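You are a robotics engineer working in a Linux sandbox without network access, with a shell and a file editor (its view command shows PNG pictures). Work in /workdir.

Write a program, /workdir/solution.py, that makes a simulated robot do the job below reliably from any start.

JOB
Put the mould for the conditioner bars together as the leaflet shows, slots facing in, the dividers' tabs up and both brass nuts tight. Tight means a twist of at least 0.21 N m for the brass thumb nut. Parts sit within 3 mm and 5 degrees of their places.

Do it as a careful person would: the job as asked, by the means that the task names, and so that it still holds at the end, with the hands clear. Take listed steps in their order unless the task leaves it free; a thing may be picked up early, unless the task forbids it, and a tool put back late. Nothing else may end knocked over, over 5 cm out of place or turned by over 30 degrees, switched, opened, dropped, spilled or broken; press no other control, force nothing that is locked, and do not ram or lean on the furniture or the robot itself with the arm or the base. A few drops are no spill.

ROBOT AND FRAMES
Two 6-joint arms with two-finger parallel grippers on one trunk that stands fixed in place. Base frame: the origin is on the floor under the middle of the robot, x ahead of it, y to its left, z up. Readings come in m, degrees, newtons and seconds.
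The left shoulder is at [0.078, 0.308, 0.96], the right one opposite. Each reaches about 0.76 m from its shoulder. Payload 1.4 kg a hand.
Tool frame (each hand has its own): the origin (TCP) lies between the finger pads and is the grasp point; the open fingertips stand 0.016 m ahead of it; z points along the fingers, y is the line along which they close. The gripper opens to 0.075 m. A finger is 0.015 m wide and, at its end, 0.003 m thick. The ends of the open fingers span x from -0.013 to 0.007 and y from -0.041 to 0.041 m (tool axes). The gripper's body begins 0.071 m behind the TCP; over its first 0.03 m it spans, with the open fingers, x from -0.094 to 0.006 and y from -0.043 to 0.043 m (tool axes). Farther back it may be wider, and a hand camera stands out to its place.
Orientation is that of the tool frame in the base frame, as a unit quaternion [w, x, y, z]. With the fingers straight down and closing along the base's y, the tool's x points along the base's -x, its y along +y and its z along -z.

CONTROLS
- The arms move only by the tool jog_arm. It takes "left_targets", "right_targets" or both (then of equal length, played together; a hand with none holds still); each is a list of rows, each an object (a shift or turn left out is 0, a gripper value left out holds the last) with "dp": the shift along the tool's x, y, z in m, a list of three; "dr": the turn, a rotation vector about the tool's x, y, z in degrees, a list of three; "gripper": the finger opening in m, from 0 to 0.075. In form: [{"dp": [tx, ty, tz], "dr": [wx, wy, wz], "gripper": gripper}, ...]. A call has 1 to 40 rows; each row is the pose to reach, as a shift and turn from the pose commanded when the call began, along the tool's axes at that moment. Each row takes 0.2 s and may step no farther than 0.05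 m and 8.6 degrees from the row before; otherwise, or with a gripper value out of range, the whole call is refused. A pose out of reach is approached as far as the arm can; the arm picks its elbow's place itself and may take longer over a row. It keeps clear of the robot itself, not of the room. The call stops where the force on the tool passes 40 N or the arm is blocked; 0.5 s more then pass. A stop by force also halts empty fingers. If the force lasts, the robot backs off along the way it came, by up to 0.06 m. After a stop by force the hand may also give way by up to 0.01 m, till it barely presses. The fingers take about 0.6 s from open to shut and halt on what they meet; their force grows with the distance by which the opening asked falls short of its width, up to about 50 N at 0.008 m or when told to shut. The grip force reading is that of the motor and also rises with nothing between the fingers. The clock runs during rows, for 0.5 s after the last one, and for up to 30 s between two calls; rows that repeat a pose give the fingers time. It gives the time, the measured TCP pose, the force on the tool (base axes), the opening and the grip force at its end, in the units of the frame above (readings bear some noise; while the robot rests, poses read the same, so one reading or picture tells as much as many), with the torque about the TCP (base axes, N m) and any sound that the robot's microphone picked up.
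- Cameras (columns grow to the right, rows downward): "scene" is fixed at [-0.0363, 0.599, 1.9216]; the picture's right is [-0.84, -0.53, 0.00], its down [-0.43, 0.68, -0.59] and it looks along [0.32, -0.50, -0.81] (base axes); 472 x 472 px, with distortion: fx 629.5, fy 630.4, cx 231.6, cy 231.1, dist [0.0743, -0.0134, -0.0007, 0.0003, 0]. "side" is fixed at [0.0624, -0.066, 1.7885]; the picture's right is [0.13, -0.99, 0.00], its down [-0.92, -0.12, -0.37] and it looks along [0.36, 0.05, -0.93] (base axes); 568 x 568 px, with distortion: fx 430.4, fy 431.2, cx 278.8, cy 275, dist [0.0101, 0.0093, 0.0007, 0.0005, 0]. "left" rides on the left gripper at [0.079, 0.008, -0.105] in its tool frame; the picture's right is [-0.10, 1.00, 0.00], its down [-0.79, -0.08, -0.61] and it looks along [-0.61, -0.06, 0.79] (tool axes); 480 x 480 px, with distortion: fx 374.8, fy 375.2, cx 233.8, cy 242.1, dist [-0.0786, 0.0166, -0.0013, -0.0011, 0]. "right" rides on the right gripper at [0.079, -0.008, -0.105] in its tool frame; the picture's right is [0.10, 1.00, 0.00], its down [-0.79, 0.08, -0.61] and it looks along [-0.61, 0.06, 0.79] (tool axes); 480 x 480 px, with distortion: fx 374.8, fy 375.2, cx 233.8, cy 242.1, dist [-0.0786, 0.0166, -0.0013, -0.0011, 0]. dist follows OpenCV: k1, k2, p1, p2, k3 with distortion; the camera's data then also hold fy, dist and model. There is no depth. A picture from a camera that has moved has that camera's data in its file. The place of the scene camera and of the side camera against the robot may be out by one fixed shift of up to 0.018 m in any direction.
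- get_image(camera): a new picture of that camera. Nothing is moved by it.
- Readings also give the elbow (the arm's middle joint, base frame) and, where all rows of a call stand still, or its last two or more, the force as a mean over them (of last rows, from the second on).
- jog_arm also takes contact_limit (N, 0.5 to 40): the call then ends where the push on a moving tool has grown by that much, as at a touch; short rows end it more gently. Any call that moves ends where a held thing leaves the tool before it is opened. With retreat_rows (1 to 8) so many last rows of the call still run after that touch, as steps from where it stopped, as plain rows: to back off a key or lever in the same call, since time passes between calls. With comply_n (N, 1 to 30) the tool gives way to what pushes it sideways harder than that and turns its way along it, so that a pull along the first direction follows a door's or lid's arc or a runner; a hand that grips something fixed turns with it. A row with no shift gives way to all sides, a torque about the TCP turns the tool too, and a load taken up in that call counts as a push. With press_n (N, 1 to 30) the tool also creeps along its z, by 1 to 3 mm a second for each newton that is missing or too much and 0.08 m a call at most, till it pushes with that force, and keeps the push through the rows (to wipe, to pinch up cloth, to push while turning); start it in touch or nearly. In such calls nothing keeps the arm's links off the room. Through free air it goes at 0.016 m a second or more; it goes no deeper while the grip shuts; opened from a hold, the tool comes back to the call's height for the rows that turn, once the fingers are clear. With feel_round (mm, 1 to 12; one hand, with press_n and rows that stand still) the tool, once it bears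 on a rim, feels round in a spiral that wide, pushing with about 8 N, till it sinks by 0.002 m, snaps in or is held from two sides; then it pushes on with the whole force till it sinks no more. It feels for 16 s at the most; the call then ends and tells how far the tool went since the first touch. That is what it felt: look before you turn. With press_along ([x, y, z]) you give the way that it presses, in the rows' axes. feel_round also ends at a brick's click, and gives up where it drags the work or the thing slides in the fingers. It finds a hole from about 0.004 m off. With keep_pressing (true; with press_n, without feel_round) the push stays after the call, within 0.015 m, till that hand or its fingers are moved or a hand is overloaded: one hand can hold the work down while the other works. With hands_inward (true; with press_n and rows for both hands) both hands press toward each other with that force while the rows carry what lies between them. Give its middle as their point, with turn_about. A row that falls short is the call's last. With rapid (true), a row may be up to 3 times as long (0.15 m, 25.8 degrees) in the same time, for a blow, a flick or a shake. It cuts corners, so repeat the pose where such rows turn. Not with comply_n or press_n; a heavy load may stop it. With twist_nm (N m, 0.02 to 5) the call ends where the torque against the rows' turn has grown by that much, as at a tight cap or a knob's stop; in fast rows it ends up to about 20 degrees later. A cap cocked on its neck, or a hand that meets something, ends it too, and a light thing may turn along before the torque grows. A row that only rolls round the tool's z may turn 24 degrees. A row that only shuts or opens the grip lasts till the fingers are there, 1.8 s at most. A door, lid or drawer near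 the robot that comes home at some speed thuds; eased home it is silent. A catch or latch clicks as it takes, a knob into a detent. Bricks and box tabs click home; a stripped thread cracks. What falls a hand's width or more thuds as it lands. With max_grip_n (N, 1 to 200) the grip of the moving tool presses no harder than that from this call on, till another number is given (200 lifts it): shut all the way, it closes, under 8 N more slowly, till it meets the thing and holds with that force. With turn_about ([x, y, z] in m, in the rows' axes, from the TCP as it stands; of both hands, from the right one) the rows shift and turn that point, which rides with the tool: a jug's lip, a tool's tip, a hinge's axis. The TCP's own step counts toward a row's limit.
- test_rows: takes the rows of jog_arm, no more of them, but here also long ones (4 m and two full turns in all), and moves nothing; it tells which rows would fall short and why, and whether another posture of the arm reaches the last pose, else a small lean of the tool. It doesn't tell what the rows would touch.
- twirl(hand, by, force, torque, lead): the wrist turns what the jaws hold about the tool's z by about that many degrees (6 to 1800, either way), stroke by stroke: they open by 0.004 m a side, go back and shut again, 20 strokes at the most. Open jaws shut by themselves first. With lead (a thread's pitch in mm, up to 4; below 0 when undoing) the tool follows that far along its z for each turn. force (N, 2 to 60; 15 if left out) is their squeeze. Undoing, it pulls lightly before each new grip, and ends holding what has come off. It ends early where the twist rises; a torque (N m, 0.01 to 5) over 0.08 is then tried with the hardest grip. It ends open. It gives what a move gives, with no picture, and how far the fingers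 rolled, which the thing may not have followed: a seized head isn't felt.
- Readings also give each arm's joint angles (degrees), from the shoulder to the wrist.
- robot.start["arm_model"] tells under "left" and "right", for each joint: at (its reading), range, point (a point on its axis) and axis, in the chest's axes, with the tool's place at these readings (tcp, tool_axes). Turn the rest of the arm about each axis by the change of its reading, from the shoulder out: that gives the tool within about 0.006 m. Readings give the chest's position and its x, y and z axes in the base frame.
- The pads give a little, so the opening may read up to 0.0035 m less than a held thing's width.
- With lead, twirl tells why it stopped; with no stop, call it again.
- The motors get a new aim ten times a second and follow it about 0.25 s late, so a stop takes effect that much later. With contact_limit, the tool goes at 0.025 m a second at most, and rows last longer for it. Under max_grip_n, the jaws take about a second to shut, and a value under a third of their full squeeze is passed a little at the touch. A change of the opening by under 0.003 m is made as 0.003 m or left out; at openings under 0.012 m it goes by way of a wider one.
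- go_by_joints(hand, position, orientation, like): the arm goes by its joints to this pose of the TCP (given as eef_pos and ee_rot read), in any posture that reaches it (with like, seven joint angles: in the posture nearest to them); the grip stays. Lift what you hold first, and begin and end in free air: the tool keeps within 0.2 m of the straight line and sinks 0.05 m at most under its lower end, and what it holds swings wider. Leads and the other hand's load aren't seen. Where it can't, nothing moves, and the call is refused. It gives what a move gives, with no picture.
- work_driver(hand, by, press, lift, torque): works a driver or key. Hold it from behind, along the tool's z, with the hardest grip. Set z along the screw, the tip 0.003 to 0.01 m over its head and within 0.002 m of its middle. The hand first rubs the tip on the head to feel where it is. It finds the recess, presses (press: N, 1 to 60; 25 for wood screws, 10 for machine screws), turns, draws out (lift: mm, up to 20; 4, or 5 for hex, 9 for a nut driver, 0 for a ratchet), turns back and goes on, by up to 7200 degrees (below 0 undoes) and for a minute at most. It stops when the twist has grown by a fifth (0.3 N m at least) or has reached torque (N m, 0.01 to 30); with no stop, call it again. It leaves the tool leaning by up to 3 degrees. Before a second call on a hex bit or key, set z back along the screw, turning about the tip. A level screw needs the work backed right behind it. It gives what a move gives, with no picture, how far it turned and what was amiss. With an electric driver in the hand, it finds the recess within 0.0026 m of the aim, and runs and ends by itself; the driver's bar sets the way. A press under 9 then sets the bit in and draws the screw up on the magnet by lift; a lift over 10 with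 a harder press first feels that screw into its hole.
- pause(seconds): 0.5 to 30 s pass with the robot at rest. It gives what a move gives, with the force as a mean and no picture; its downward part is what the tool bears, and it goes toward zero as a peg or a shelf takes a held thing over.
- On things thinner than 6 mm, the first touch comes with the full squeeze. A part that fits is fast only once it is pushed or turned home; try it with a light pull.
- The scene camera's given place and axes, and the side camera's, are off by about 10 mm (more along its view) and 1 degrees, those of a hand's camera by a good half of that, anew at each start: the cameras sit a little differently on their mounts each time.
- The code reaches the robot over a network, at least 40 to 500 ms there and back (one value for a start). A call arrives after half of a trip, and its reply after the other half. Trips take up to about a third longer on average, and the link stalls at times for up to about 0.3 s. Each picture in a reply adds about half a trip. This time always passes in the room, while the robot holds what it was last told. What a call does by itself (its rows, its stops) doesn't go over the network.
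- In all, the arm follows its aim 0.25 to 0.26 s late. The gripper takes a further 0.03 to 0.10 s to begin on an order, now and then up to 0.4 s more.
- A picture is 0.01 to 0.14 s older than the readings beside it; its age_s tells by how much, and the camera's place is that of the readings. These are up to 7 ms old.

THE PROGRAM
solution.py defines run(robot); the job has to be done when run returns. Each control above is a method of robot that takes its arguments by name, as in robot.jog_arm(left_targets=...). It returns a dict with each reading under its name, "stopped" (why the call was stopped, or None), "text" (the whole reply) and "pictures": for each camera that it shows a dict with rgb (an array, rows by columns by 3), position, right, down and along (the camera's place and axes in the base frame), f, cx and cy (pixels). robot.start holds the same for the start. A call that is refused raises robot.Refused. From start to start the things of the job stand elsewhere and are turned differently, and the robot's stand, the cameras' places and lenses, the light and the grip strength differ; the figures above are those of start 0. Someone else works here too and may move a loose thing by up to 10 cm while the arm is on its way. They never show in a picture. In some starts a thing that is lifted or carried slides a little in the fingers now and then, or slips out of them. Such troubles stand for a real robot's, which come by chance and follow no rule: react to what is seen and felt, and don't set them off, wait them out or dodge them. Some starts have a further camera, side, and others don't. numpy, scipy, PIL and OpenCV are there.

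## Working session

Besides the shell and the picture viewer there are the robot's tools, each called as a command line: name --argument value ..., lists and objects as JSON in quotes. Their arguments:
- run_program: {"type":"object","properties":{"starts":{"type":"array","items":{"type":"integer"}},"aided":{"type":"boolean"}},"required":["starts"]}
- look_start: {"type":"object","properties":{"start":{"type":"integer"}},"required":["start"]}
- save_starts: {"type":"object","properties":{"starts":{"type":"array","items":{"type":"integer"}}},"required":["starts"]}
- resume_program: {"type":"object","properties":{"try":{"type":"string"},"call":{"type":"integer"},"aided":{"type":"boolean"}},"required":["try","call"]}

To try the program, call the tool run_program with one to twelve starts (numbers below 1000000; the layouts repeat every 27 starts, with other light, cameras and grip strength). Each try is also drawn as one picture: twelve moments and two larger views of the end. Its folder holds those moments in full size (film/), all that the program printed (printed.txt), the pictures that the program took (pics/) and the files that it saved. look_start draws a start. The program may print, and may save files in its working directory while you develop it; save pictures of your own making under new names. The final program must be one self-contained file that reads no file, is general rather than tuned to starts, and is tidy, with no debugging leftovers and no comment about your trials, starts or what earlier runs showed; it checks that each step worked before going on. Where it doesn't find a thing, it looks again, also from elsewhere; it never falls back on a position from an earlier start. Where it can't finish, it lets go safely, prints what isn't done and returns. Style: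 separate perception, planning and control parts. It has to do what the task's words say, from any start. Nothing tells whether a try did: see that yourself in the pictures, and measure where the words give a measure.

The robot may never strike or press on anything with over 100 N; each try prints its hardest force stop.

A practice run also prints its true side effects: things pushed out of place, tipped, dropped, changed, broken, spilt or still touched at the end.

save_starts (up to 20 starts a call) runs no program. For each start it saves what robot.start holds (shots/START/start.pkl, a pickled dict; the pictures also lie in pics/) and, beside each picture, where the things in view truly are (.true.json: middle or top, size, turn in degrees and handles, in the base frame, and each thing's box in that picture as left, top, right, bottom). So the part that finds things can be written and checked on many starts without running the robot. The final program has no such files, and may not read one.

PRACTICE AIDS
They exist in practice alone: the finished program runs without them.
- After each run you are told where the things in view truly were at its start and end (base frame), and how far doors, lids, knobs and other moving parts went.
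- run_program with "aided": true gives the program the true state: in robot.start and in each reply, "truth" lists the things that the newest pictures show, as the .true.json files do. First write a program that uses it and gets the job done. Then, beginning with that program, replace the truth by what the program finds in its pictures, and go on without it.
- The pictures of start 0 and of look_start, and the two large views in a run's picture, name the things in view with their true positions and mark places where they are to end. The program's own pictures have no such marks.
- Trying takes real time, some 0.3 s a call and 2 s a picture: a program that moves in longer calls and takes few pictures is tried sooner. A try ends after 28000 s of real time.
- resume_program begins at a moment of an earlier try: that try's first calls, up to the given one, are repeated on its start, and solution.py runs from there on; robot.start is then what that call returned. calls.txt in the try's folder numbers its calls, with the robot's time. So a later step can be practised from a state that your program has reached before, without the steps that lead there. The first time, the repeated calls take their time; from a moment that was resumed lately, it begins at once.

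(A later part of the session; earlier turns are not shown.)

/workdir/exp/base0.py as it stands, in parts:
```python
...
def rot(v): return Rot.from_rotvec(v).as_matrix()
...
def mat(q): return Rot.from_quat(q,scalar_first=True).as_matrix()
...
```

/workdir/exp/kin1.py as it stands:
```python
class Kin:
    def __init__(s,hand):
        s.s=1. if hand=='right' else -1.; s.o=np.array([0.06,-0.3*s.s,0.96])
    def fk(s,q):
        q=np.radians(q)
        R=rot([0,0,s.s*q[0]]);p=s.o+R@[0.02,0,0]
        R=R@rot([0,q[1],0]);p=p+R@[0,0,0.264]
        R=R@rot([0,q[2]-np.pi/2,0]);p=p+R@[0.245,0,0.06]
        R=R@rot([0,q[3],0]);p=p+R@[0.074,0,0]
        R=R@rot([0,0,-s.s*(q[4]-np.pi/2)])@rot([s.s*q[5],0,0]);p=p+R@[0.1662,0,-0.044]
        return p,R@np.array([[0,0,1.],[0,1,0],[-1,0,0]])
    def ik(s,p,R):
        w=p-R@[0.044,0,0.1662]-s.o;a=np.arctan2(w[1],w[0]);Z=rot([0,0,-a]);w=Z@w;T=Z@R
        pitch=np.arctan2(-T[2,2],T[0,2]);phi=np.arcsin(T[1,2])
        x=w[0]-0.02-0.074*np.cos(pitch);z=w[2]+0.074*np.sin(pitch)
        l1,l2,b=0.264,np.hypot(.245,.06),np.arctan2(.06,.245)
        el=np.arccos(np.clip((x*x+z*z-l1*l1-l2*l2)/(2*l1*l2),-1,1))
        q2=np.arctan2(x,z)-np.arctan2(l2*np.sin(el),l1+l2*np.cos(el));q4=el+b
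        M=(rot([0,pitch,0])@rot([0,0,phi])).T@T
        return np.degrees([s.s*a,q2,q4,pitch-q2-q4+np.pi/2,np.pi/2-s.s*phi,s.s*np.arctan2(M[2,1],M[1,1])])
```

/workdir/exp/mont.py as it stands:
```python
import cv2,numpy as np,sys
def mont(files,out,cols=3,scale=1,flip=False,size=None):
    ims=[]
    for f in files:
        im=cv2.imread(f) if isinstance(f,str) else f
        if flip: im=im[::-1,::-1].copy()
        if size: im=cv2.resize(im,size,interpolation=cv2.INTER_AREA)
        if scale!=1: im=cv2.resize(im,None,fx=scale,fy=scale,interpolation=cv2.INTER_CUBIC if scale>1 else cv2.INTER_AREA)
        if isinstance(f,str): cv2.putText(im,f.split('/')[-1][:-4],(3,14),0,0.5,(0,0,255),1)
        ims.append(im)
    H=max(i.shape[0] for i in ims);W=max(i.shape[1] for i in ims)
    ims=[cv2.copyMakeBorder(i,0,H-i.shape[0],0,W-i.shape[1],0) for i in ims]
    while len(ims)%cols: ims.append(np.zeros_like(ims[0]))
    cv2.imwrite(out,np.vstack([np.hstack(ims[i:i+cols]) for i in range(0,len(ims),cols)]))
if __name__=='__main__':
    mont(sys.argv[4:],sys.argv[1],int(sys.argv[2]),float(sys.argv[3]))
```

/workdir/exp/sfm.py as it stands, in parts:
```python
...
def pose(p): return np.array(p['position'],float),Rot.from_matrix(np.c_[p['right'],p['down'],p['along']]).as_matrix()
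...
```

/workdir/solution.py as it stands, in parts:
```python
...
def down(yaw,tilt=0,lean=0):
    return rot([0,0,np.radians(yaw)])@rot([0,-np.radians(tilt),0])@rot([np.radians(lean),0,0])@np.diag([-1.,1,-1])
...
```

View /workdir/v/a.png

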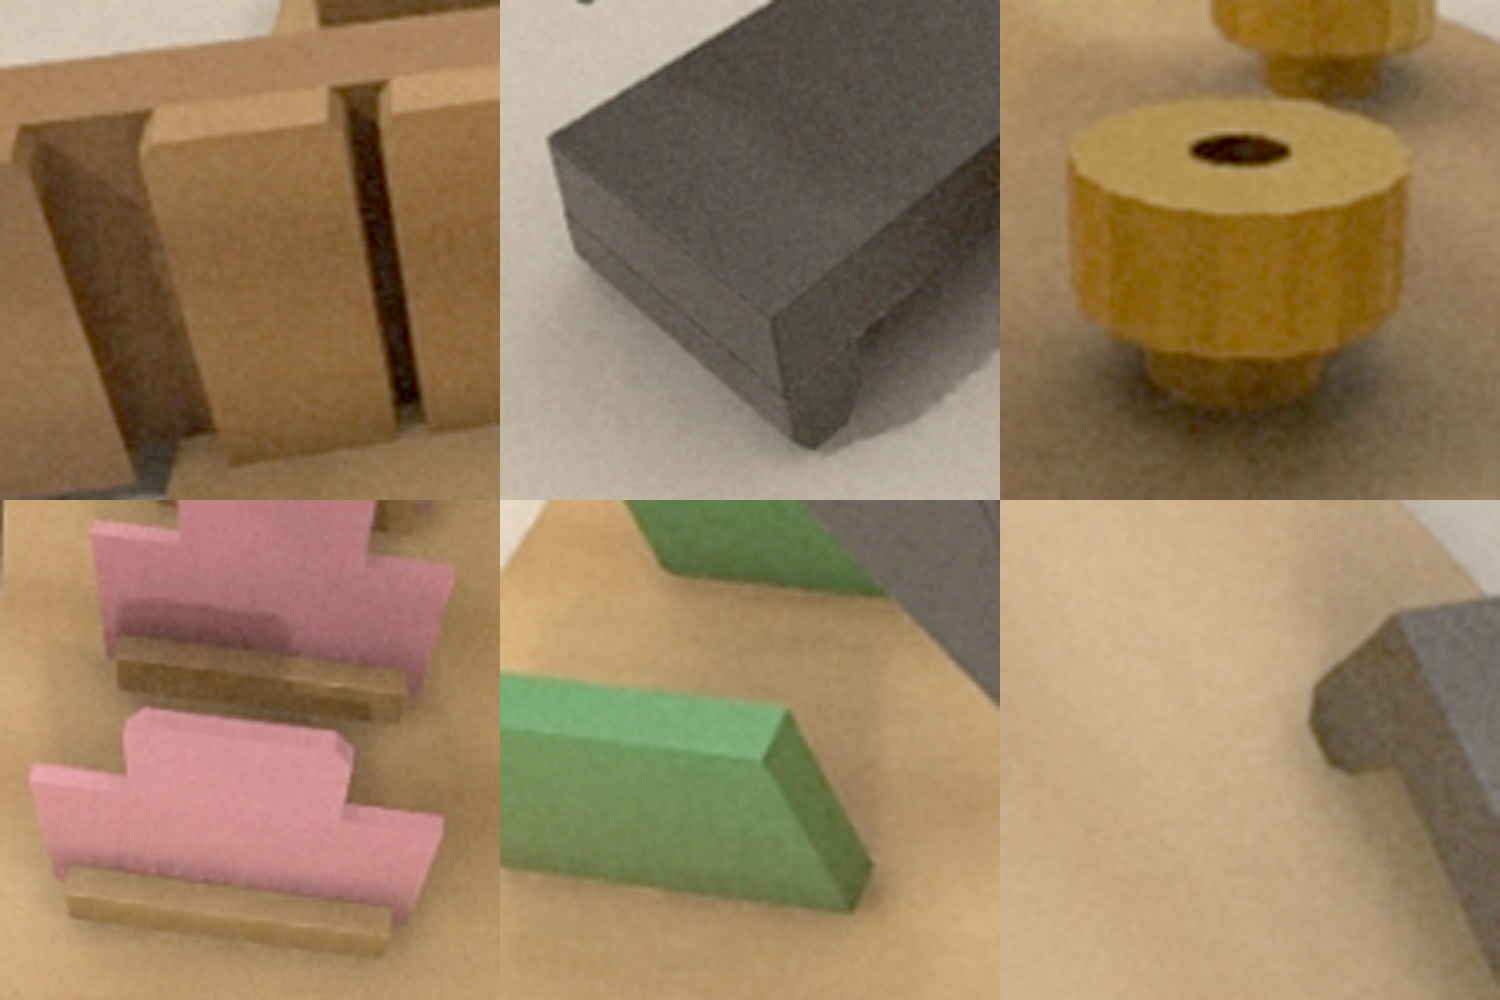

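```bash
cd /workdir
python3 - <<'E'
import pickle,numpy as np
np.set_printoptions(precision=5,suppress=True,linewidth=170)
D=pickle.load(open('runs/006_start3/D.pkl','rb'))
d=D[4];print({k:v for k,v in d['o'].items() if k not in('text','truth','pictures')});print({k:v for k,v in d['pic'].items() if k!='rgb'});print(d['truth'][:2])
exec(open('exp/base0.py').read());np.set_printoptions(precision=5)
for s in (0,3,8,13):
    S=pickle.load(open(f'shots/{s}/start.pkl','rb'))
    for h in('left','right'):
        p=S['pictures'][h];R=mat(S[h+'_ee_rot']);C=np.array([p['right'],p['down'],p['along']]).T
        print(s,h,R.T@(np.array(p['position'])-S[h+'_eef_pos']),Rot.from_matrix(R.T@C).as_rotvec(),S[h+'_ee_rot'],p['f'],p['rgb'].shape)
print(S['arm_model']['right'])
E
```

```text
{'stopped': None, 'time_s': 5.3, 'left_eef_pos': [0.4978, 0.2124, 0.9732], 'left_ee_rot': [0.111, 0.181, 0.977, -0.019], 'left_contact_force': [-4.2, 0.8, -2.6], 'left_moment': [0.08, -0.06, -0.01], 'left_grip_width': 0.0751, 'left_grip_force': 0.1, 'left_joint angles': [11.5, 40.0, 0.0, 51.1, 76.2, 88.1, -9.2], 'left_elbow': [0.246, 0.2621, 1.1621], 'right_eef_pos': [0.26, -0.4521, 0.9986], 'right_ee_rot': [-0.009, -0.003, 1.0, 0.0], 'right_contact_force': [2.2, -1.4, 1.6], 'right_moment': [0.0, 0.04, 0.03], 'right_grip_width': 0.0751, 'right_grip_force': 0.1, 'right_joint angles': [-31.5, 4.2, 0.0, 96.2, 80.5, 90.5, -31.9], 'right_elbow': [0.0932, -0.3209, 1.2229], 'chest position': [0.0001, -0.0001, 0.96], 'chest axes': [[1.0, -0.0001, 0.0], [0.0001, 1.0, 0.0], [0.0, 0.0, 1.0]]}
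{'position': array([0.4068, 0.2594, 1.059 ]), 'right': array([0.4351, 0.9001, 0.0238]), 'down': array([ 0.5631, -0.2927,  0.7728]), 'along': array([ 0.7025, -0.3229, -0.6343]), 'f': 374.8, 'cx': 233.8, 'cy': 242.1, 'fy': 375.2, 'dist': array([-0.0786,  0.0166, -0.0013, -0.0011,  0.    ]), 'model': 'radial', 'age_s': 0.046}
[{'name': 'mould base', 'centre': [0.598, -0.169, 0.787], 'size': [0.26, 0.124, 0.095], 'yaw': -102.0, 'tilt': 0, 'foot_top_z': [0.74, 0.835]}, {'name': 'slotted side', 'centre': [0.663, 0.175, 0.775], 'size': [0.24, 0.014, 0.055], 'yaw': -86.0, 'tilt': 0, 'foot_top_z': [0.748, 0.803]}]
0 left [ 0.07893  0.00824 -0.10443] [-0.49813 -0.55057  1.60007] [-0.003, -0.006, 1.0, 0.0] 374.8 (480, 480, 3)
0 right [ 0.07845 -0.00772 -0.10413] [-0.53498 -0.48686  1.41436] [-0.002, 0.005, 1.0, -0.004] 374.8 (480, 480, 3)
3 left [ 0.0797   0.00772 -0.10425] [-0.49412 -0.54723  1.60185] [-0.007, -0.005, 1.0, 0.003] 374.8 (480, 480, 3)
3 right [ 0.08012 -0.00715 -0.10455] [-0.53197 -0.48291  1.41634] [0.001, 0.006, 1.0, -0.01] 374.8 (480, 480, 3)
8 left [ 0.07953  0.00763 -0.10469] [-0.49545 -0.54764  1.60249] [-0.011, -0.006, 1.0, -0.001] 374.8 (480, 480, 3)
8 right [ 0.08048 -0.00732 -0.10467] [-0.53369 -0.48485  1.4168 ] [-0.005, 0.005, 1.0, -0.002] 374.8 (480, 480, 3)
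13 left [ 0.079    0.00773 -0.10435] [-0.49771 -0.54548  1.60319] [0.0, 0.006, 1.0, -0.003] 374.8 (480, 480, 3)
13 right [ 0.07845 -0.00872 -0.10447] [-0.53589 -0.4838   1.41601] [-0.004, -0.006, 1.0, 0.005] 374.8 (480, 480, 3)
{'at': [30.25, 13.92, 0.0, 92.4, 73.7, 89.32, 29.61], 'range': [[-148.0, 173.0], [-88.0, 118.0], [0.0, 0.0], [2.0, 175.0], [-88.0, 88.0], [2.0, 178.0], [-118.0, 118.0]], 'point': [[0.06, -0.3, -0.0409], [0.0773, -0.2899, 0.0], [0.0773, -0.2899, 0.0], [0.1321, -0.2579, 0.2562], [0.3498, -0.1309, 0.245], [0.3839, -0.1111, 0.171], [0.3496, -0.1306, 0.1357]], 'axis': [[0.0, 0.0, 1.0], [-0.5038, 0.8638, 0.0], [0.0, 0.0, 0.0], [-0.5038, 0.8638, 0.0], [-0.5038, 0.8638, 0.0], [-0.8638, -0.5038, 0.0004], [-0.0063, 0.0101, -0.9999]], 'slides': [False, False, False, False, False, False, False], 'tcp': [0.3047, -0.1298, 0.005], 'tool_axes': [[-0.9999, -0.0113, 0.0062], [-0.0112, 0.9999, 0.0102], [-0.0063, 0.0101, -0.9999]]}
```

```bash
cd /workdir; python3 - <<'E'
import pickle,numpy as np
exec(open('exp/base0.py').read());np.set_printoptions(precision=2)
def he(S,p,h):
    R=mat(S[h+'_ee_rot']);C=np.array([p['right'],p['down'],p['along']]).T
    return np.r_[R.T@(np.array(p['position'])-S[h+'_eef_pos'])*1e3,Rot.from_matrix(R.T@C).as_rotvec()*57.3]
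for h in('left','right'):
    X=[]
    for s in range(27):
        S=pickle.load(open(f'shots/{s}/start.pkl','rb'));X.append(he(S,S['pictures'][h],h))
    X=np.array(X);print(h,X.mean(0),X.std(0),X[[9,3,8,13]])
D=pickle.load(open('runs/005_start9/D.pkl','rb'));D=[d for d in D if 'pic' in d]
X=np.array([he(d['o'],d['pic']['pictures']['right'],'right') for d in D]);print(np.median(X,0),X.std(0))
for s in (3,8,13):
  D=pickle.load(open(f'runs/006_start{s}/D.pkl','rb'))
  for h in('left','right'):
    print(s,h,np.array([he(d['o'],d['pic'],h) for d in D if d['hand']==h])[-2:])
E
```

```text
left [  79.17    7.68 -104.51  -28.44  -31.38   91.76] [0.38 0.37 0.17 0.07 0.09 0.06] [[  79.43    7.57 -104.59  -28.31  -31.55   91.67]
 [  79.7     7.72 -104.25  -28.31  -31.36   91.79]
 [  79.53    7.63 -104.69  -28.39  -31.38   91.82]
 [  79.      7.73 -104.35  -28.52  -31.26   91.86]]
right [  79.23   -7.9  -104.49  -30.58  -27.75   81.14] [0.7  0.79 0.13 0.08 0.06 0.08] [[  79.93   -8.08 -104.61  -30.38  -27.75   81.  ]
 [  80.12   -7.15 -104.55  -30.48  -27.67   81.16]
 [  80.48   -7.32 -104.67  -30.58  -27.78   81.18]
 [  78.45   -8.72 -104.47  -30.71  -27.72   81.14]]
[  79.9    -8.05 -104.68  -30.46  -27.75   81.03] [0.58 1.07 0.66 0.26 0.33 0.49]
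3 left [[  79.12    7.13 -104.56  -28.44  -31.48   91.82]
 [  79.79    8.17 -104.78  -28.37  -31.33   91.86]]
3 right [[  78.61   -6.94 -104.34  -30.61  -27.67   81.19]
 [  79.96   -7.4  -104.53  -30.38  -27.78   81.18]]
8 left [[  79.01    7.49 -104.93  -28.53  -31.32   91.79]
 [  79.7     8.2  -104.34  -28.38  -31.47   91.82]]
8 right [[  78.91   -6.92 -104.21  -30.62  -27.77   81.19]
 [  80.21   -8.67 -104.62  -30.73  -27.73   81.16]]
13 left [[  79.08    8.63 -104.7   -28.29  -31.24   91.78]
 [  78.69    7.58 -104.65  -28.48  -31.39   91.82]]
13 right [[  79.65   -8.63 -104.42  -30.62  -27.74   81.07]
 [  77.7    -7.92 -104.45  -30.54  -27.53   81.1 ]]
```

```bash
cd /workdir; python3 - <<'E'
import pickle,numpy as np
exec(open('exp/base0.py').read());exec(open('exp/kin1.py').read());np.set_printoptions(precision=2)
K=Kin('right')
D=pickle.load(open('runs/005_start9/D.pkl','rb'));D=[d for d in D if 'pic' in d]
Re=rot(np.radians([-30.55,-27.75,81.12]));pe=np.array([79.3,-7.9,-104.5])/1e3
A=[];B=[];C=[]
for d in D:
    o=d['o'];p=d['pic']['pictures']['right'];q=np.delete(o['right_joint angles'],2)
    q1=K.ik(np.array(o['right_eef_pos']),mat(o['right_ee_rot']))
    R=np.array([p['right'],p['down'],p['along']]).T@Re.T;q2=K.ik(np.array(p['position'])-R@pe,R)
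    A.append(q1-q);B.append(q2-q);C.append((K.fk(q)[0]-o['right_eef_pos'])*1e3)
for X in(A,B,C):
    X=np.array(X);print(np.median(X,0),1.48*np.median(abs(X-np.median(X,0)),0))
print(np.c_[A,B,C][38:62])
E
```

```text
[-0.    0.01  0.01 -0.02  0.    0.01] [0.03 0.07 0.08 0.09 0.05 0.06]
[ 0.02 -0.11  0.22 -0.03  0.08 -0.07] [0.04 0.06 0.11 0.14 0.08 0.22]
[0.01 0.07 0.17] [0.18 0.28 0.32]
[[-0.05 -0.07  0.05 -0.05 -0.02  0.04 -0.   -0.24  0.43 -0.13 -0.17 -0.93 -0.02  0.27 -0.23]
 [-0.05  0.09 -0.12  0.02 -0.12 -0.03 -0.   -0.13  0.13  0.26  0.03  1.13 -0.24  0.08  0.21]
 [-0.02 -0.04  0.03 -0.08  0.    0.04  0.02 -0.15  0.65 -0.12 -0.16 -0.43 -0.26  0.08 -0.08]
 [-0.05  0.06  0.05 -0.05 -0.05  0.1  -0.02 -0.1   0.36 -0.36 -0.01 -1.25  0.15  0.23  0.66]
 [ 0.06  0.15 -0.19  0.11  0.08 -0.04  0.11 -0.08  0.25  0.04  0.22  0.86 -0.12 -0.26  0.36]
 [ 0.03 -0.1   0.3  -0.22  0.    0.02 -0.01 -0.03  0.1   0.35  0.1   0.8   0.25 -0.18  0.57]
 [-0.    0.03 -0.06  0.12 -0.   -0.    0.05 -0.39  0.75 -0.3   0.09 -0.47  0.21  0.09 -0.  ]
 [ 0.02 -0.11  0.2  -0.07 -0.01  0.03  0.02 -0.18  0.23  0.02  0.03  0.35  0.47 -0.03  0.01]
 [-0.01 -0.08  0.09 -0.13  0.02  0.1  -0.   -0.2   0.29 -0.1  -0.15 -1.19 -0.19  0.02 -0.15]
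 [ 0.05 -0.02  0.17 -0.1  -0.06  0.01  0.03 -0.1   0.16  0.18  0.23  0.75  0.46 -0.55  0.63]
 [ 0.01 -0.1   0.17 -0.23 -0.03 -0.03  0.05 -0.09  0.    1.13  0.44 -0.58 -0.31 -0.22 -0.14]
 [-0.03 -0.02  0.11 -0.11  0.03  0.01  0.   -0.29  0.54  0.09 -0.1  -1.07 -0.1   0.28  0.32]
 [-0.06  0.08 -0.04  0.12 -0.    0.   -0.05 -0.22  0.51 -0.09 -0.14 -1.02  0.27  0.55  0.46]
 [-0.03  0.06 -0.02  0.01  0.01  0.06  0.02 -0.09  0.    0.01  0.18  0.55 -0.01  0.18  0.36]
 [ 0.05 -0.16  0.21 -0.18  0.03 -0.09  0.04 -0.06 -0.09  0.58  0.19  0.93  0.02 -0.22 -0.27]
 [-0.    0.04 -0.08  0.05 -0.03  0.04  0.03 -0.44  1.2   0.03 -0.16 -0.78  0.02 -0.09 -0.  ]
 [-0.   -0.07  0.08 -0.02 -0.01 -0.05  0.04 -0.29  0.46 -0.08  0.7  -0.27  0.11  0.08 -0.18]
 [ 0.05 -0.12  0.15 -0.16  0.03  0.06  0.05 -0.38  0.68 -0.26  0.17 -0.35 -0.1  -0.39 -0.23]
 [ 0.01  0.05  0.01 -0.04  0.02  0.    0.05 -0.09  0.22 -0.32  0.3   0.76 -0.04 -0.01  0.35]
 [-0.02  0.04  0.07 -0.12  0.04  0.07 -0.04 -0.07  0.12  0.26 -0.2   0.5  -0.17  0.17  0.61]
 [-0.01  0.02  0.03 -0.06  0.03  0.03 -0.   -0.13  0.33  0.03  0.13 -0.93 -0.12  0.15  0.3 ]
 [ 0.01 -0.05  0.19 -0.12  0.05  0.03  0.05 -0.22  0.52 -0.2   0.36  0.56  0.05  0.02  0.36]
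 [ 0.06 -0.   -0.01 -0.03  0.1   0.01  0.05 -0.24  0.31 -0.75 -0.11 -1.14 -0.16 -0.21 -0.11]
 [ 0.01  0.22 -0.37  0.27 -0.03 -0.03  0.04 -0.05  0.09  0.23  0.1   0.13  0.11 -0.17  0.11]]
```

```bash
mkdir -p /workdir/src && cd /workdir/src && cat > a_geometry.py <<'E'
"""Assembles the mould for the conditioner bars as its leaflet shows.

The file has four parts:
  models      the shapes of the parts and of the gripper, and the arm's kinematics;
  perception  fits those shapes to the hand cameras' pictures and keeps one joint
              estimate of the parts' poses and of the errors of arms and cameras;
  planning    picks a place for the base, grasps, regrasps and collision-free paths;
  control     moves the soft arms, and carries out and checks the leaflet's steps.
Lengths are in metres and angles in radians unless a name or comment says otherwise.
A pose is a 4 x 4 matrix.
"""
import itertools
from dataclasses import dataclass, field

import cv2
import numpy as np
from scipy.spatial import ConvexHull
from scipy.spatial.transform import Rotation

MM = 1e-3
DEG = np.pi / 180
X, Y, Z = np.eye(3)
HANDS = ("left", "right")
RANDOM = np.random.default_rng(0)


# ======================================================================================
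# Models: geometry
# ======================================================================================

def rot(vector):
    """Rotation matrix of a rotation vector."""
    return cv2.Rodrigues(np.asarray(vector, float))[0]


def rotvec(matrix):
    return Rotation.from_matrix(matrix[..., :3, :3]).as_rotvec()


def turns(axis, angles):
    """Rotation matrices about coordinate axis 0, 1 or 2, one for each angle."""
    angles = np.asarray(angles, float)
    i, j = (axis + 1) % 3, (axis + 2) % 3
    out = np.zeros(angles.shape + (3, 3))
    out[..., axis, axis] = 1
    out[..., i, i] = out[..., j, j] = np.cos(angles)
    out[..., j, i] = np.sin(angles)
    out[..., i, j] = -out[..., j, i]
    return out


def pose(position=(0, 0, 0), rotation=np.eye(3)):
    """Pose, or array of poses, from positions and rotation matrices."""
    position, rotation = np.asarray(position, float), np.asarray(rotation, float)
    out = np.zeros(np.broadcast_shapes(position.shape[:-1], rotation.shape[:-2]) + (4, 4))
    out[..., :3, :3], out[..., :3, 3], out[..., 3, 3] = rotation, position, 1
    return out


def inverse(frame):
    back = np.swapaxes(frame[..., :3, :3], -1, -2)
    return pose(-(back @ frame[..., :3, 3:])[..., 0], back)


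def carry(frame, points):
    """Points (n x 3) of a frame, or of each of many frames, in the frame's parent."""
    return points @ np.swapaxes(frame[..., :3, :3], -1, -2) + frame[..., None, :3, 3]


def shifted(frame, offset):
    """The pose moved by an offset along its parent's axes."""
    return pose(frame[..., :3, 3] + offset, frame[..., :3, :3])


def twisted(frame, twist):
    """The pose shifted, and turned about its origin, along its parent's axes."""
    return pose(frame[:3, 3] + twist[:3], rot(twist[3:]) @ frame[:3, :3])


def twist_between(start, end):
    """The twist that takes one pose to another."""
    return np.r_[end[:3, 3] - start[:3, 3], rotvec(end[:3, :3] @ start[:3, :3].T)]


def length(vectors):
    return np.linalg.norm(vectors, axis=-1)


def unit(vectors):
    return vectors / np.maximum(length(vectors), 1e-12)[..., None]


def skew(v):
    return np.array([[0, -v[2], v[1]], [v[2], 0, -v[0]], [-v[1], v[0], 0]])


def heading(frame):
    """Direction of a frame's x axis, seen from above."""
    return np.arctan2(frame[1, 0], frame[0, 0])


def wrap(angle, period=2 * np.pi):
    return (angle + period / 2) % period - period / 2
E
cat > b_shapes.py <<'E'
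# ======================================================================================
# Models: shapes of the parts and of the gripper (their tables are in millimetres)
# ======================================================================================

TABLE_Z = 0.740
BOARD_Z = 0.748

SLAB_TOP = 20.0
FLOOR_TOP = SLAB_TOP + 8.0
STUD_X, STUD_TOP = 103.0, 95.0
GROOVE_Y = 36.5
SIDE_HEIGHT = 55.0
SLOT_PITCH, WIDE_SLOT_X = 22.0, 70.0
NARROW_SLOT, WIDE_SLOT, SLOT_DEPTH = 4.2, 11.2, 4.5
BAR_THICK, LIP_DEPTH = 11.0, 8.0
COLLAR_HEIGHT, NUT_HEIGHT = 8.0, 20.0


class Solid:
    """A convex piece of a shape."""

    def __init__(self, corners_mm, material):
        self.corners = np.array(corners_mm, float) * MM
        self.material = material
        self.planes = np.unique(ConvexHull(self.corners).equations.round(7) + 0.0, axis=0)
        self.centre = (self.corners.min(0) + self.corners.max(0)) / 2
        self.radius = length(self.corners - self.centre).max()

    def depth(self, points):
        """Signed distance to the nearest face plane; negative inside."""
        return (points @ self.planes[:, :3].T + self.planes[:, 3]).max(-1)

    def edges(self):
        """Each edge as its two ends and the normals of the faces that meet in it."""
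        on_face = abs(self.corners @ self.planes[:, :3].T + self.planes[:, 3]) < 1e-6
        for i, j in itertools.combinations(range(len(self.planes)), 2):
            shared = self.corners[on_face[:, i] & on_face[:, j]]
            if len(shared) > 1:
                along = shared @ np.cross(self.planes[i, :3], self.planes[j, :3])
                yield (shared[along.argmin()], shared[along.argmax()],
                       self.planes[i, :3], self.planes[j, :3])

    def faces(self):
        """Each face as a fan of triangles."""
        return self.corners[ConvexHull(self.corners).simplices]


class Shape:
    """A union of solids, with points along its edges and on its faces.

    A hole is given as its centre, its radius and the sign of its face's normal along z.
    """

    def __init__(self, name, material, solids, holes=(), spacing=2 * MM):
        self.name, self.material, self.solids = name, material, solids
        self.corners = np.vstack([solid.corners for solid in solids])
        self.low, self.high = self.corners.min(0), self.corners.max(0)
        self.centre = (self.low + self.high) / 2
        self.radius = length(self.corners - self.centre).max()
        rows = [row for solid in solids for row in self._edge_points(solid, spacing)]
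        for centre, radius, sign in holes:
            ring = turns(2, np.arange(0, 360, 20) * DEG)
            rows.append(np.c_[(ring @ X * radius + centre) * MM, ring @ Y,
                              np.tile(sign * Z, (len(ring), 2))])
        self.points, self.tangents, self.normals_a, self.normals_b = np.split(
            np.vstack(rows), 4, axis=1)
        self.skin = self._skin_points(2 * spacing)

    def depth(self, points):
        return np.min([solid.depth(points) for solid in self.solids], axis=0)

    def _edge_points(self, solid, spacing):
        """Points on a solid's edges, without those where another solid continues it."""
        for start, end, normal_a, normal_b in solid.edges():
            count = int(length(end - start) / spacing + 0.3)
            if not count:
                continue
            points = start + np.outer((np.arange(count) + 0.5) / count, end - start)
            tangent = unit(end - start)
            angles = (np.arange(24) + 0.37) * 15 * DEG
            ring = 0.2 * MM * (np.outer(np.cos(angles), normal_a)
                               + np.outer(np.sin(angles), np.cross(tangent, normal_a)))
            around = points[:, None] + ring
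            filled = (self.depth(around) < 0).sum(1)
            alike = np.any([other.depth(around) < 0 for other in self.solids
                            if other.material == solid.material], axis=0).sum(1)
            own = (solid.depth(around) < 0).sum(1)
            keep = (filled < 24) & ((alike != 12) | (own == 12))
            yield np.c_[points, np.tile(np.r_[tangent, normal_a, normal_b], (count, 1))][keep]

    def _skin_points(self, spacing):
        """Points spread evenly over the outer faces."""
        triangles = np.vstack([solid.faces() for solid in self.solids])
        spans = triangles[:, 1:] - triangles[:, :1]
        areas = length(np.cross(spans[:, 0], spans[:, 1])) / 2
        count = int(areas.sum() / spacing ** 2) + 1
        chosen = np.searchsorted(np.cumsum(areas), (np.arange(count) + 0.5) / count * areas.sum())
        weights = np.outer(np.arange(count), [0.754877666, 0.569840291]) % 1
        weights = np.where(weights.sum(1, keepdims=True) > 1, 1 - weights, weights)
        points = triangles[chosen, 0] + np.einsum("nk,nkd->nd", weights, spans[chosen])
        return points[self.depth(points) > -0.01 * MM]


def block(xs, ys, zs):
    return list(itertools.product(xs, ys, zs))


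def disc(radius, zs, x=0.0, facets=20):
    angles = np.arange(facets) * 2 * np.pi / facets
    return [(x + radius * np.cos(a), radius * np.sin(a), z) for a in angles for z in zs]


def base_shape():
    """Origin on the table under the middle; x along the studs."""
    top = SLAB_TOP
    solids = [Solid(block((-130, 130), (-62, 62), (0, top)), "granite"),
              Solid(block((-121, 121), (-29.2, 29.2), (top, top + 5))
                    + block((-121, 121), (-27.6, 27.6), (FLOOR_TOP,)), "white")]
    for s in (-1, 1):
        solids += [
            Solid(block((-129, 129), (43.8 * s, 53 * s), (top, top + 7.7))
                  + block((-129, 129), (46 * s, 51 * s), (top + 10.8,)), "white"),
            Solid(block((121 * s, 129 * s), (-43.8, 43.8), (top, top + 7.7))
                  + block((123.3 * s, 127.3 * s), (-43.8, 43.8), (top + 10.8,)), "white"),
            Solid(disc(4, (FLOOR_TOP, STUD_TOP), STUD_X * s, 16), "steel")]
    return Shape("base", "granite", solids, spacing=3 * MM)


def side_shape():
    """Origin under the middle; x along its length; the slots open toward +y."""
    slots = ([(-WIDE_SLOT_X, WIDE_SLOT)] + [(k * SLOT_PITCH, NARROW_SLOT) for k in range(-2, 3)]
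             + [(WIDE_SLOT_X, WIDE_SLOT)])
    bounds = [-120] + [x + s * width / 2 for x, width in slots for s in (-1, 1)] + [120]
    root = 7 - SLOT_DEPTH
    solids = [Solid(block((-120, 120), (-7, root), (0, SIDE_HEIGHT)), "brown")]
    for low, high in zip(bounds[::2], bounds[1::2]):
        crown = (low + 1.5 * (low > -120), high - 1.5 * (high < 120))
        solids.append(Solid(block((low, high), (root, 7), (0, SIDE_HEIGHT - 2.5))
                            + block(crown, (root, 7), (SIDE_HEIGHT,)), "brown"))
    return Shape("side", "brown", solids)


def plate(half_thickness):
    faces = (-half_thickness, half_thickness)
    return block((-33.5, 33.5), faces, (2, 47)) + block((-31.5, 31.5), faces, (0,))


def wall_shape():
    """Origin under the middle; x along its width."""
    return Shape("end wall", "green", [Solid(plate(5), "green")])


def divider_shape():
    """Origin under the middle; x along its width; the tab points toward +z."""
    tab = block((-17, 17), (-1.5, 1.5), (47, 68)) + block((-14, 14), (-1.5, 1.5), (71,))
    return Shape("divider", "pink", [Solid(plate(1.5), "pink"), Solid(tab, "pink")])


def bar_shape():
    """Origin in the hole at the underside; x along its length; the lips point down."""
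    solids = [Solid(block((-52, 52), (-17, 17), (0, BAR_THICK)), "dark")]
    for s in (-1, 1):
        solids.append(Solid(block((44.5 * s, 52 * s), (-17, 17), (-5, 0))
                            + block((46.5 * s, 50 * s), (-17, 17), (-LIP_DEPTH,)), "dark"))
    return Shape("clamp bar", "dark", solids, [((0, 0, BAR_THICK), 5, 1), ((0, 0, 0), 5, -1)])


def nut_shape():
    """Origin under the collar; the head lies toward +z."""
    solids = [Solid(disc(14, (COLLAR_HEIGHT, NUT_HEIGHT), facets=24), "brass"),
              Solid(disc(8, (0, COLLAR_HEIGHT)), "brass")]
    return Shape("nut", "brass", solids, [((0, 0, NUT_HEIGHT), 4.1, 1), ((0, 0, 0), 4.1, -1)],
                 spacing=1.6 * MM)


BASE, SIDE, WALL = base_shape(), side_shape(), wall_shape()
DIVIDER, BAR, NUT = divider_shape(), bar_shape(), nut_shape()

# The finger on the tool's +y side, with y counted from its gripping face.
FINGER_OUTLINE = np.array([(6.25, 0.11, 16.48), (8.42, 1.66, 14.23), (-6.21, -0.42, 15.88),
                           (8.55, 6.41, -13.27), (7.34, 29.76, -66.0), (-54.54, 2.32, -39.32)])
FINGER_TIP = [(6.3, 0, 16.4), (8.4, 1.7, 14.2), (-6.2, 0, 16), (-6.2, 1.7, 14.2),
              (8.5, 6.4, -13.3), (6.3, 0, -13.3), (-31.8, 0, -13.3), (-31.8, 3, -13.3)]
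FINGER_ROOT = FINGER_TIP[4:] + [(7.4, 25, -55), (7.4, 25, -71), (6.3, 0, -71), (-68, 0, -55),
                                (-68, 0, -71), (-68, 8, -55), (-68, 8, -71)]
FINGERS = [Shape("finger", "dark", [Solid(np.array(piece) * (1, s, 1), "dark")
                                    for piece in (FINGER_TIP, FINGER_ROOT)]) for s in (-1, 1)]
PALM = Shape("palm", "dark", [Solid(block((-94, 8), (-50, 50), (-110, -69)), "dark")],
             spacing=5 * MM)


# ======================================================================================
# Models: kinematics of an arm
# ======================================================================================

JOINT_LOW = np.array([-120, -88, 15, -88, 2, -118]) * DEG
JOINT_HIGH = np.array([120, 118, 175, 88, 178, 118]) * DEG
UPPER_ARM, FOREARM, WRIST_LINK = 0.264, np.array([0.245, 0, 0.06]), 0.074
TCP_FROM_WRIST = np.array([0.044, 0, 0.1662])
TOOL_AXES = np.array([[0, 0, 1.0], [0, 1, 0], [-1, 0, 0]])


class Kinematics:
    """One arm; the left one is the mirror image of the right one."""

    def __init__(self, hand):
        self.sign = 1.0 if hand == "right" else -1.0
        self.origin = np.array([0.06, -0.3 * self.sign, 0.96])

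    def chain(self, q):
        """The tool's pose, and each joint's axis and a point on it."""
        s = self.sign
        slew = turns(2, s * q[..., 0])
        upper = slew @ turns(1, q[..., 1])
        fore = upper @ turns(1, q[..., 2] - np.pi / 2)
        link = fore @ turns(1, q[..., 3])
        hand = link @ turns(2, -s * (q[..., 4] - np.pi / 2)) @ turns(0, s * q[..., 5]) @ TOOL_AXES
        shoulder = self.origin + 0.02 * slew[..., 0]
        elbow = shoulder + UPPER_ARM * upper[..., 2]
        pitch = elbow + fore @ FOREARM
        wrist = pitch + WRIST_LINK * link[..., 0]
        axes = [s * slew[..., 2], slew[..., 1], slew[..., 1], slew[..., 1],
                -s * link[..., 2], s * hand[..., 2]]
        points = [self.origin + 0 * shoulder, shoulder, elbow, pitch, wrist, wrist]
        return pose(wrist + hand @ TCP_FROM_WRIST, hand), np.stack(axes, -2), np.stack(points, -2)

    def tool(self, q):
        return self.chain(q)[0]

    def solve(self, tool):
        """Joint angles for a tool pose, or for each of many; the elbow's is 0 out of reach."""
        wrist = tool[..., :3, 3] - tool[..., :3, :3] @ TCP_FROM_WRIST - self.origin
        slew = np.arctan2(wrist[..., 1], wrist[..., 0])
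        local = turns(2, -slew) @ tool[..., :3, :3]
        pitch = np.arctan2(-local[..., 2, 2], local[..., 0, 2])
        swing = np.arcsin(np.clip(local[..., 1, 2], -1, 1))
        x = length(wrist[..., :2]) - 0.02 - WRIST_LINK * np.cos(pitch)
        z = wrist[..., 2] + WRIST_LINK * np.sin(pitch)
        l1, l2, crank = UPPER_ARM, length(FOREARM), np.arctan2(FOREARM[2], FOREARM[0])
        cosine = (x * x + z * z - l1 * l1 - l2 * l2) / (2 * l1 * l2)
        bend = np.arccos(np.clip(cosine, -1, 1))
        shoulder = np.arctan2(x, z) - np.arctan2(l2 * np.sin(bend), l1 + l2 * np.cos(bend))
        elbow = bend + crank
        roll = turns(2, -swing) @ turns(1, -pitch) @ local
        return np.stack([self.sign * slew, shoulder, np.where(cosine < 1, elbow, 0),
                         pitch - shoulder - elbow + np.pi / 2, np.pi / 2 - self.sign * swing,
                         self.sign * np.arctan2(roll[..., 2, 1], roll[..., 1, 1])], -1)

    def gravity_torque(self, q):
        """Rough torque of the links' weight about each joint, in N m."""
        tool, axes, points = self.chain(q)
        hand = tool[:3, 3] - tool[:3, :3] @ TCP_FROM_WRIST * (1 - 0.45)
        weights = [(1, 12.0, (points[1] + points[2]) / 2), (2, 10.0, (points[2] + points[3]) / 2),
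                   (3, 5.0, points[4]), (5, 7.0, hand)]
        return np.array([sum(weight * axes[j] @ np.cross(centre - points[j], -Z)
                             for last, weight, centre in weights if j <= last) for j in range(6)])


def joint_room(q):
    """Distance to the nearest joint limit; negative outside."""
    return np.minimum(q - JOINT_LOW, JOINT_HIGH - q).min(-1)
E
cd /workdir; cat > build.py <<'E'
import glob,sys
def source(extra=None):
    parts=[open(f).read().strip('\n') for f in sorted(glob.glob('/workdir/src/*.py'))]
    if extra: parts+=[open(e).read().strip('\n') for e in extra]
    return '\n\n\n'.join(parts)+'\n'
if __name__=='__main__':
    open('/workdir/solution.py','w').write(source(sys.argv[1:]))
E
cat > lib.py <<'E'
import glob,pickle,sys,time,json
for _f in sorted(glob.glob('/workdir/src/*.py')): exec(compile(open(_f).read(),_f,'exec'))
sys.path.insert(0,'/workdir/exp')
from mont import mont
np.set_printoptions(precision=2,suppress=True,linewidth=170)
E
python3 - <<'E'
import time;t=time.time()
from lib import *
print(time.time()-t)
for s in (BASE,SIDE,WALL,DIVIDER,BAR,NUT,FINGERS[0],PALM):print(s.name,len(s.points),len(s.skin),[len(x.planes) for x in s.solids])
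for h in HANDS:
    K=Kinematics(h);q=np.array([[10,30,70,50,80,40],[-20,10,90,70,100,-100]])*DEG;T,a,p=K.chain(q);print(K.solve(T)/DEG, K.gravity_torque(q[0]))
    for j in range(6):
        d=twist_between(K.tool(q[0]),K.tool(q[0]+1e-6*np.eye(6)[j]))/1e-6;print(abs(d-np.r_[np.cross(a[0,j],T[0,:3,3]-p[0,j]),a[0,j]]).max().round(4),end=' ')
print(Kinematics('left').tool(np.array([11.5, 40.0, 51.1, 76.2, 88.1, -9.2])*DEG)[:3,3]*1e3)
E
```

```text
0.5712897777557373
base 3142 3939 [6, 8, 8, 8, 18, 8, 8, 18]
side 1456 3703 [6, 7, 8, 8, 8, 8, 8, 8, 7]
end wall 250 535 [8]
divider 274 558 [8, 8]
clamp bar 492 766 [6, 8, 8]
nut 440 300 [26, 22]
finger 531 766 [10, 11]
palm 192 370 [6]
[[  10.   30.   70.   50.   80.   40.]
 [ -20.   10.   90.   70.  100. -100.]] [ 0.    8.58  4.88  0.6   0.15 -0.06]
0.0 0.0 0.0 0.0 0.0 0.0 [[  10.   30.   70.   50.   80.   40.]
 [ -20.   10.   90.   70.  100. -100.]] [ 0.    8.58  4.88  0.6   0.15 -0.06]
0.0 0.0 0.0 0.0 0.0 0.0 [497.61 212.52 973.51]
```

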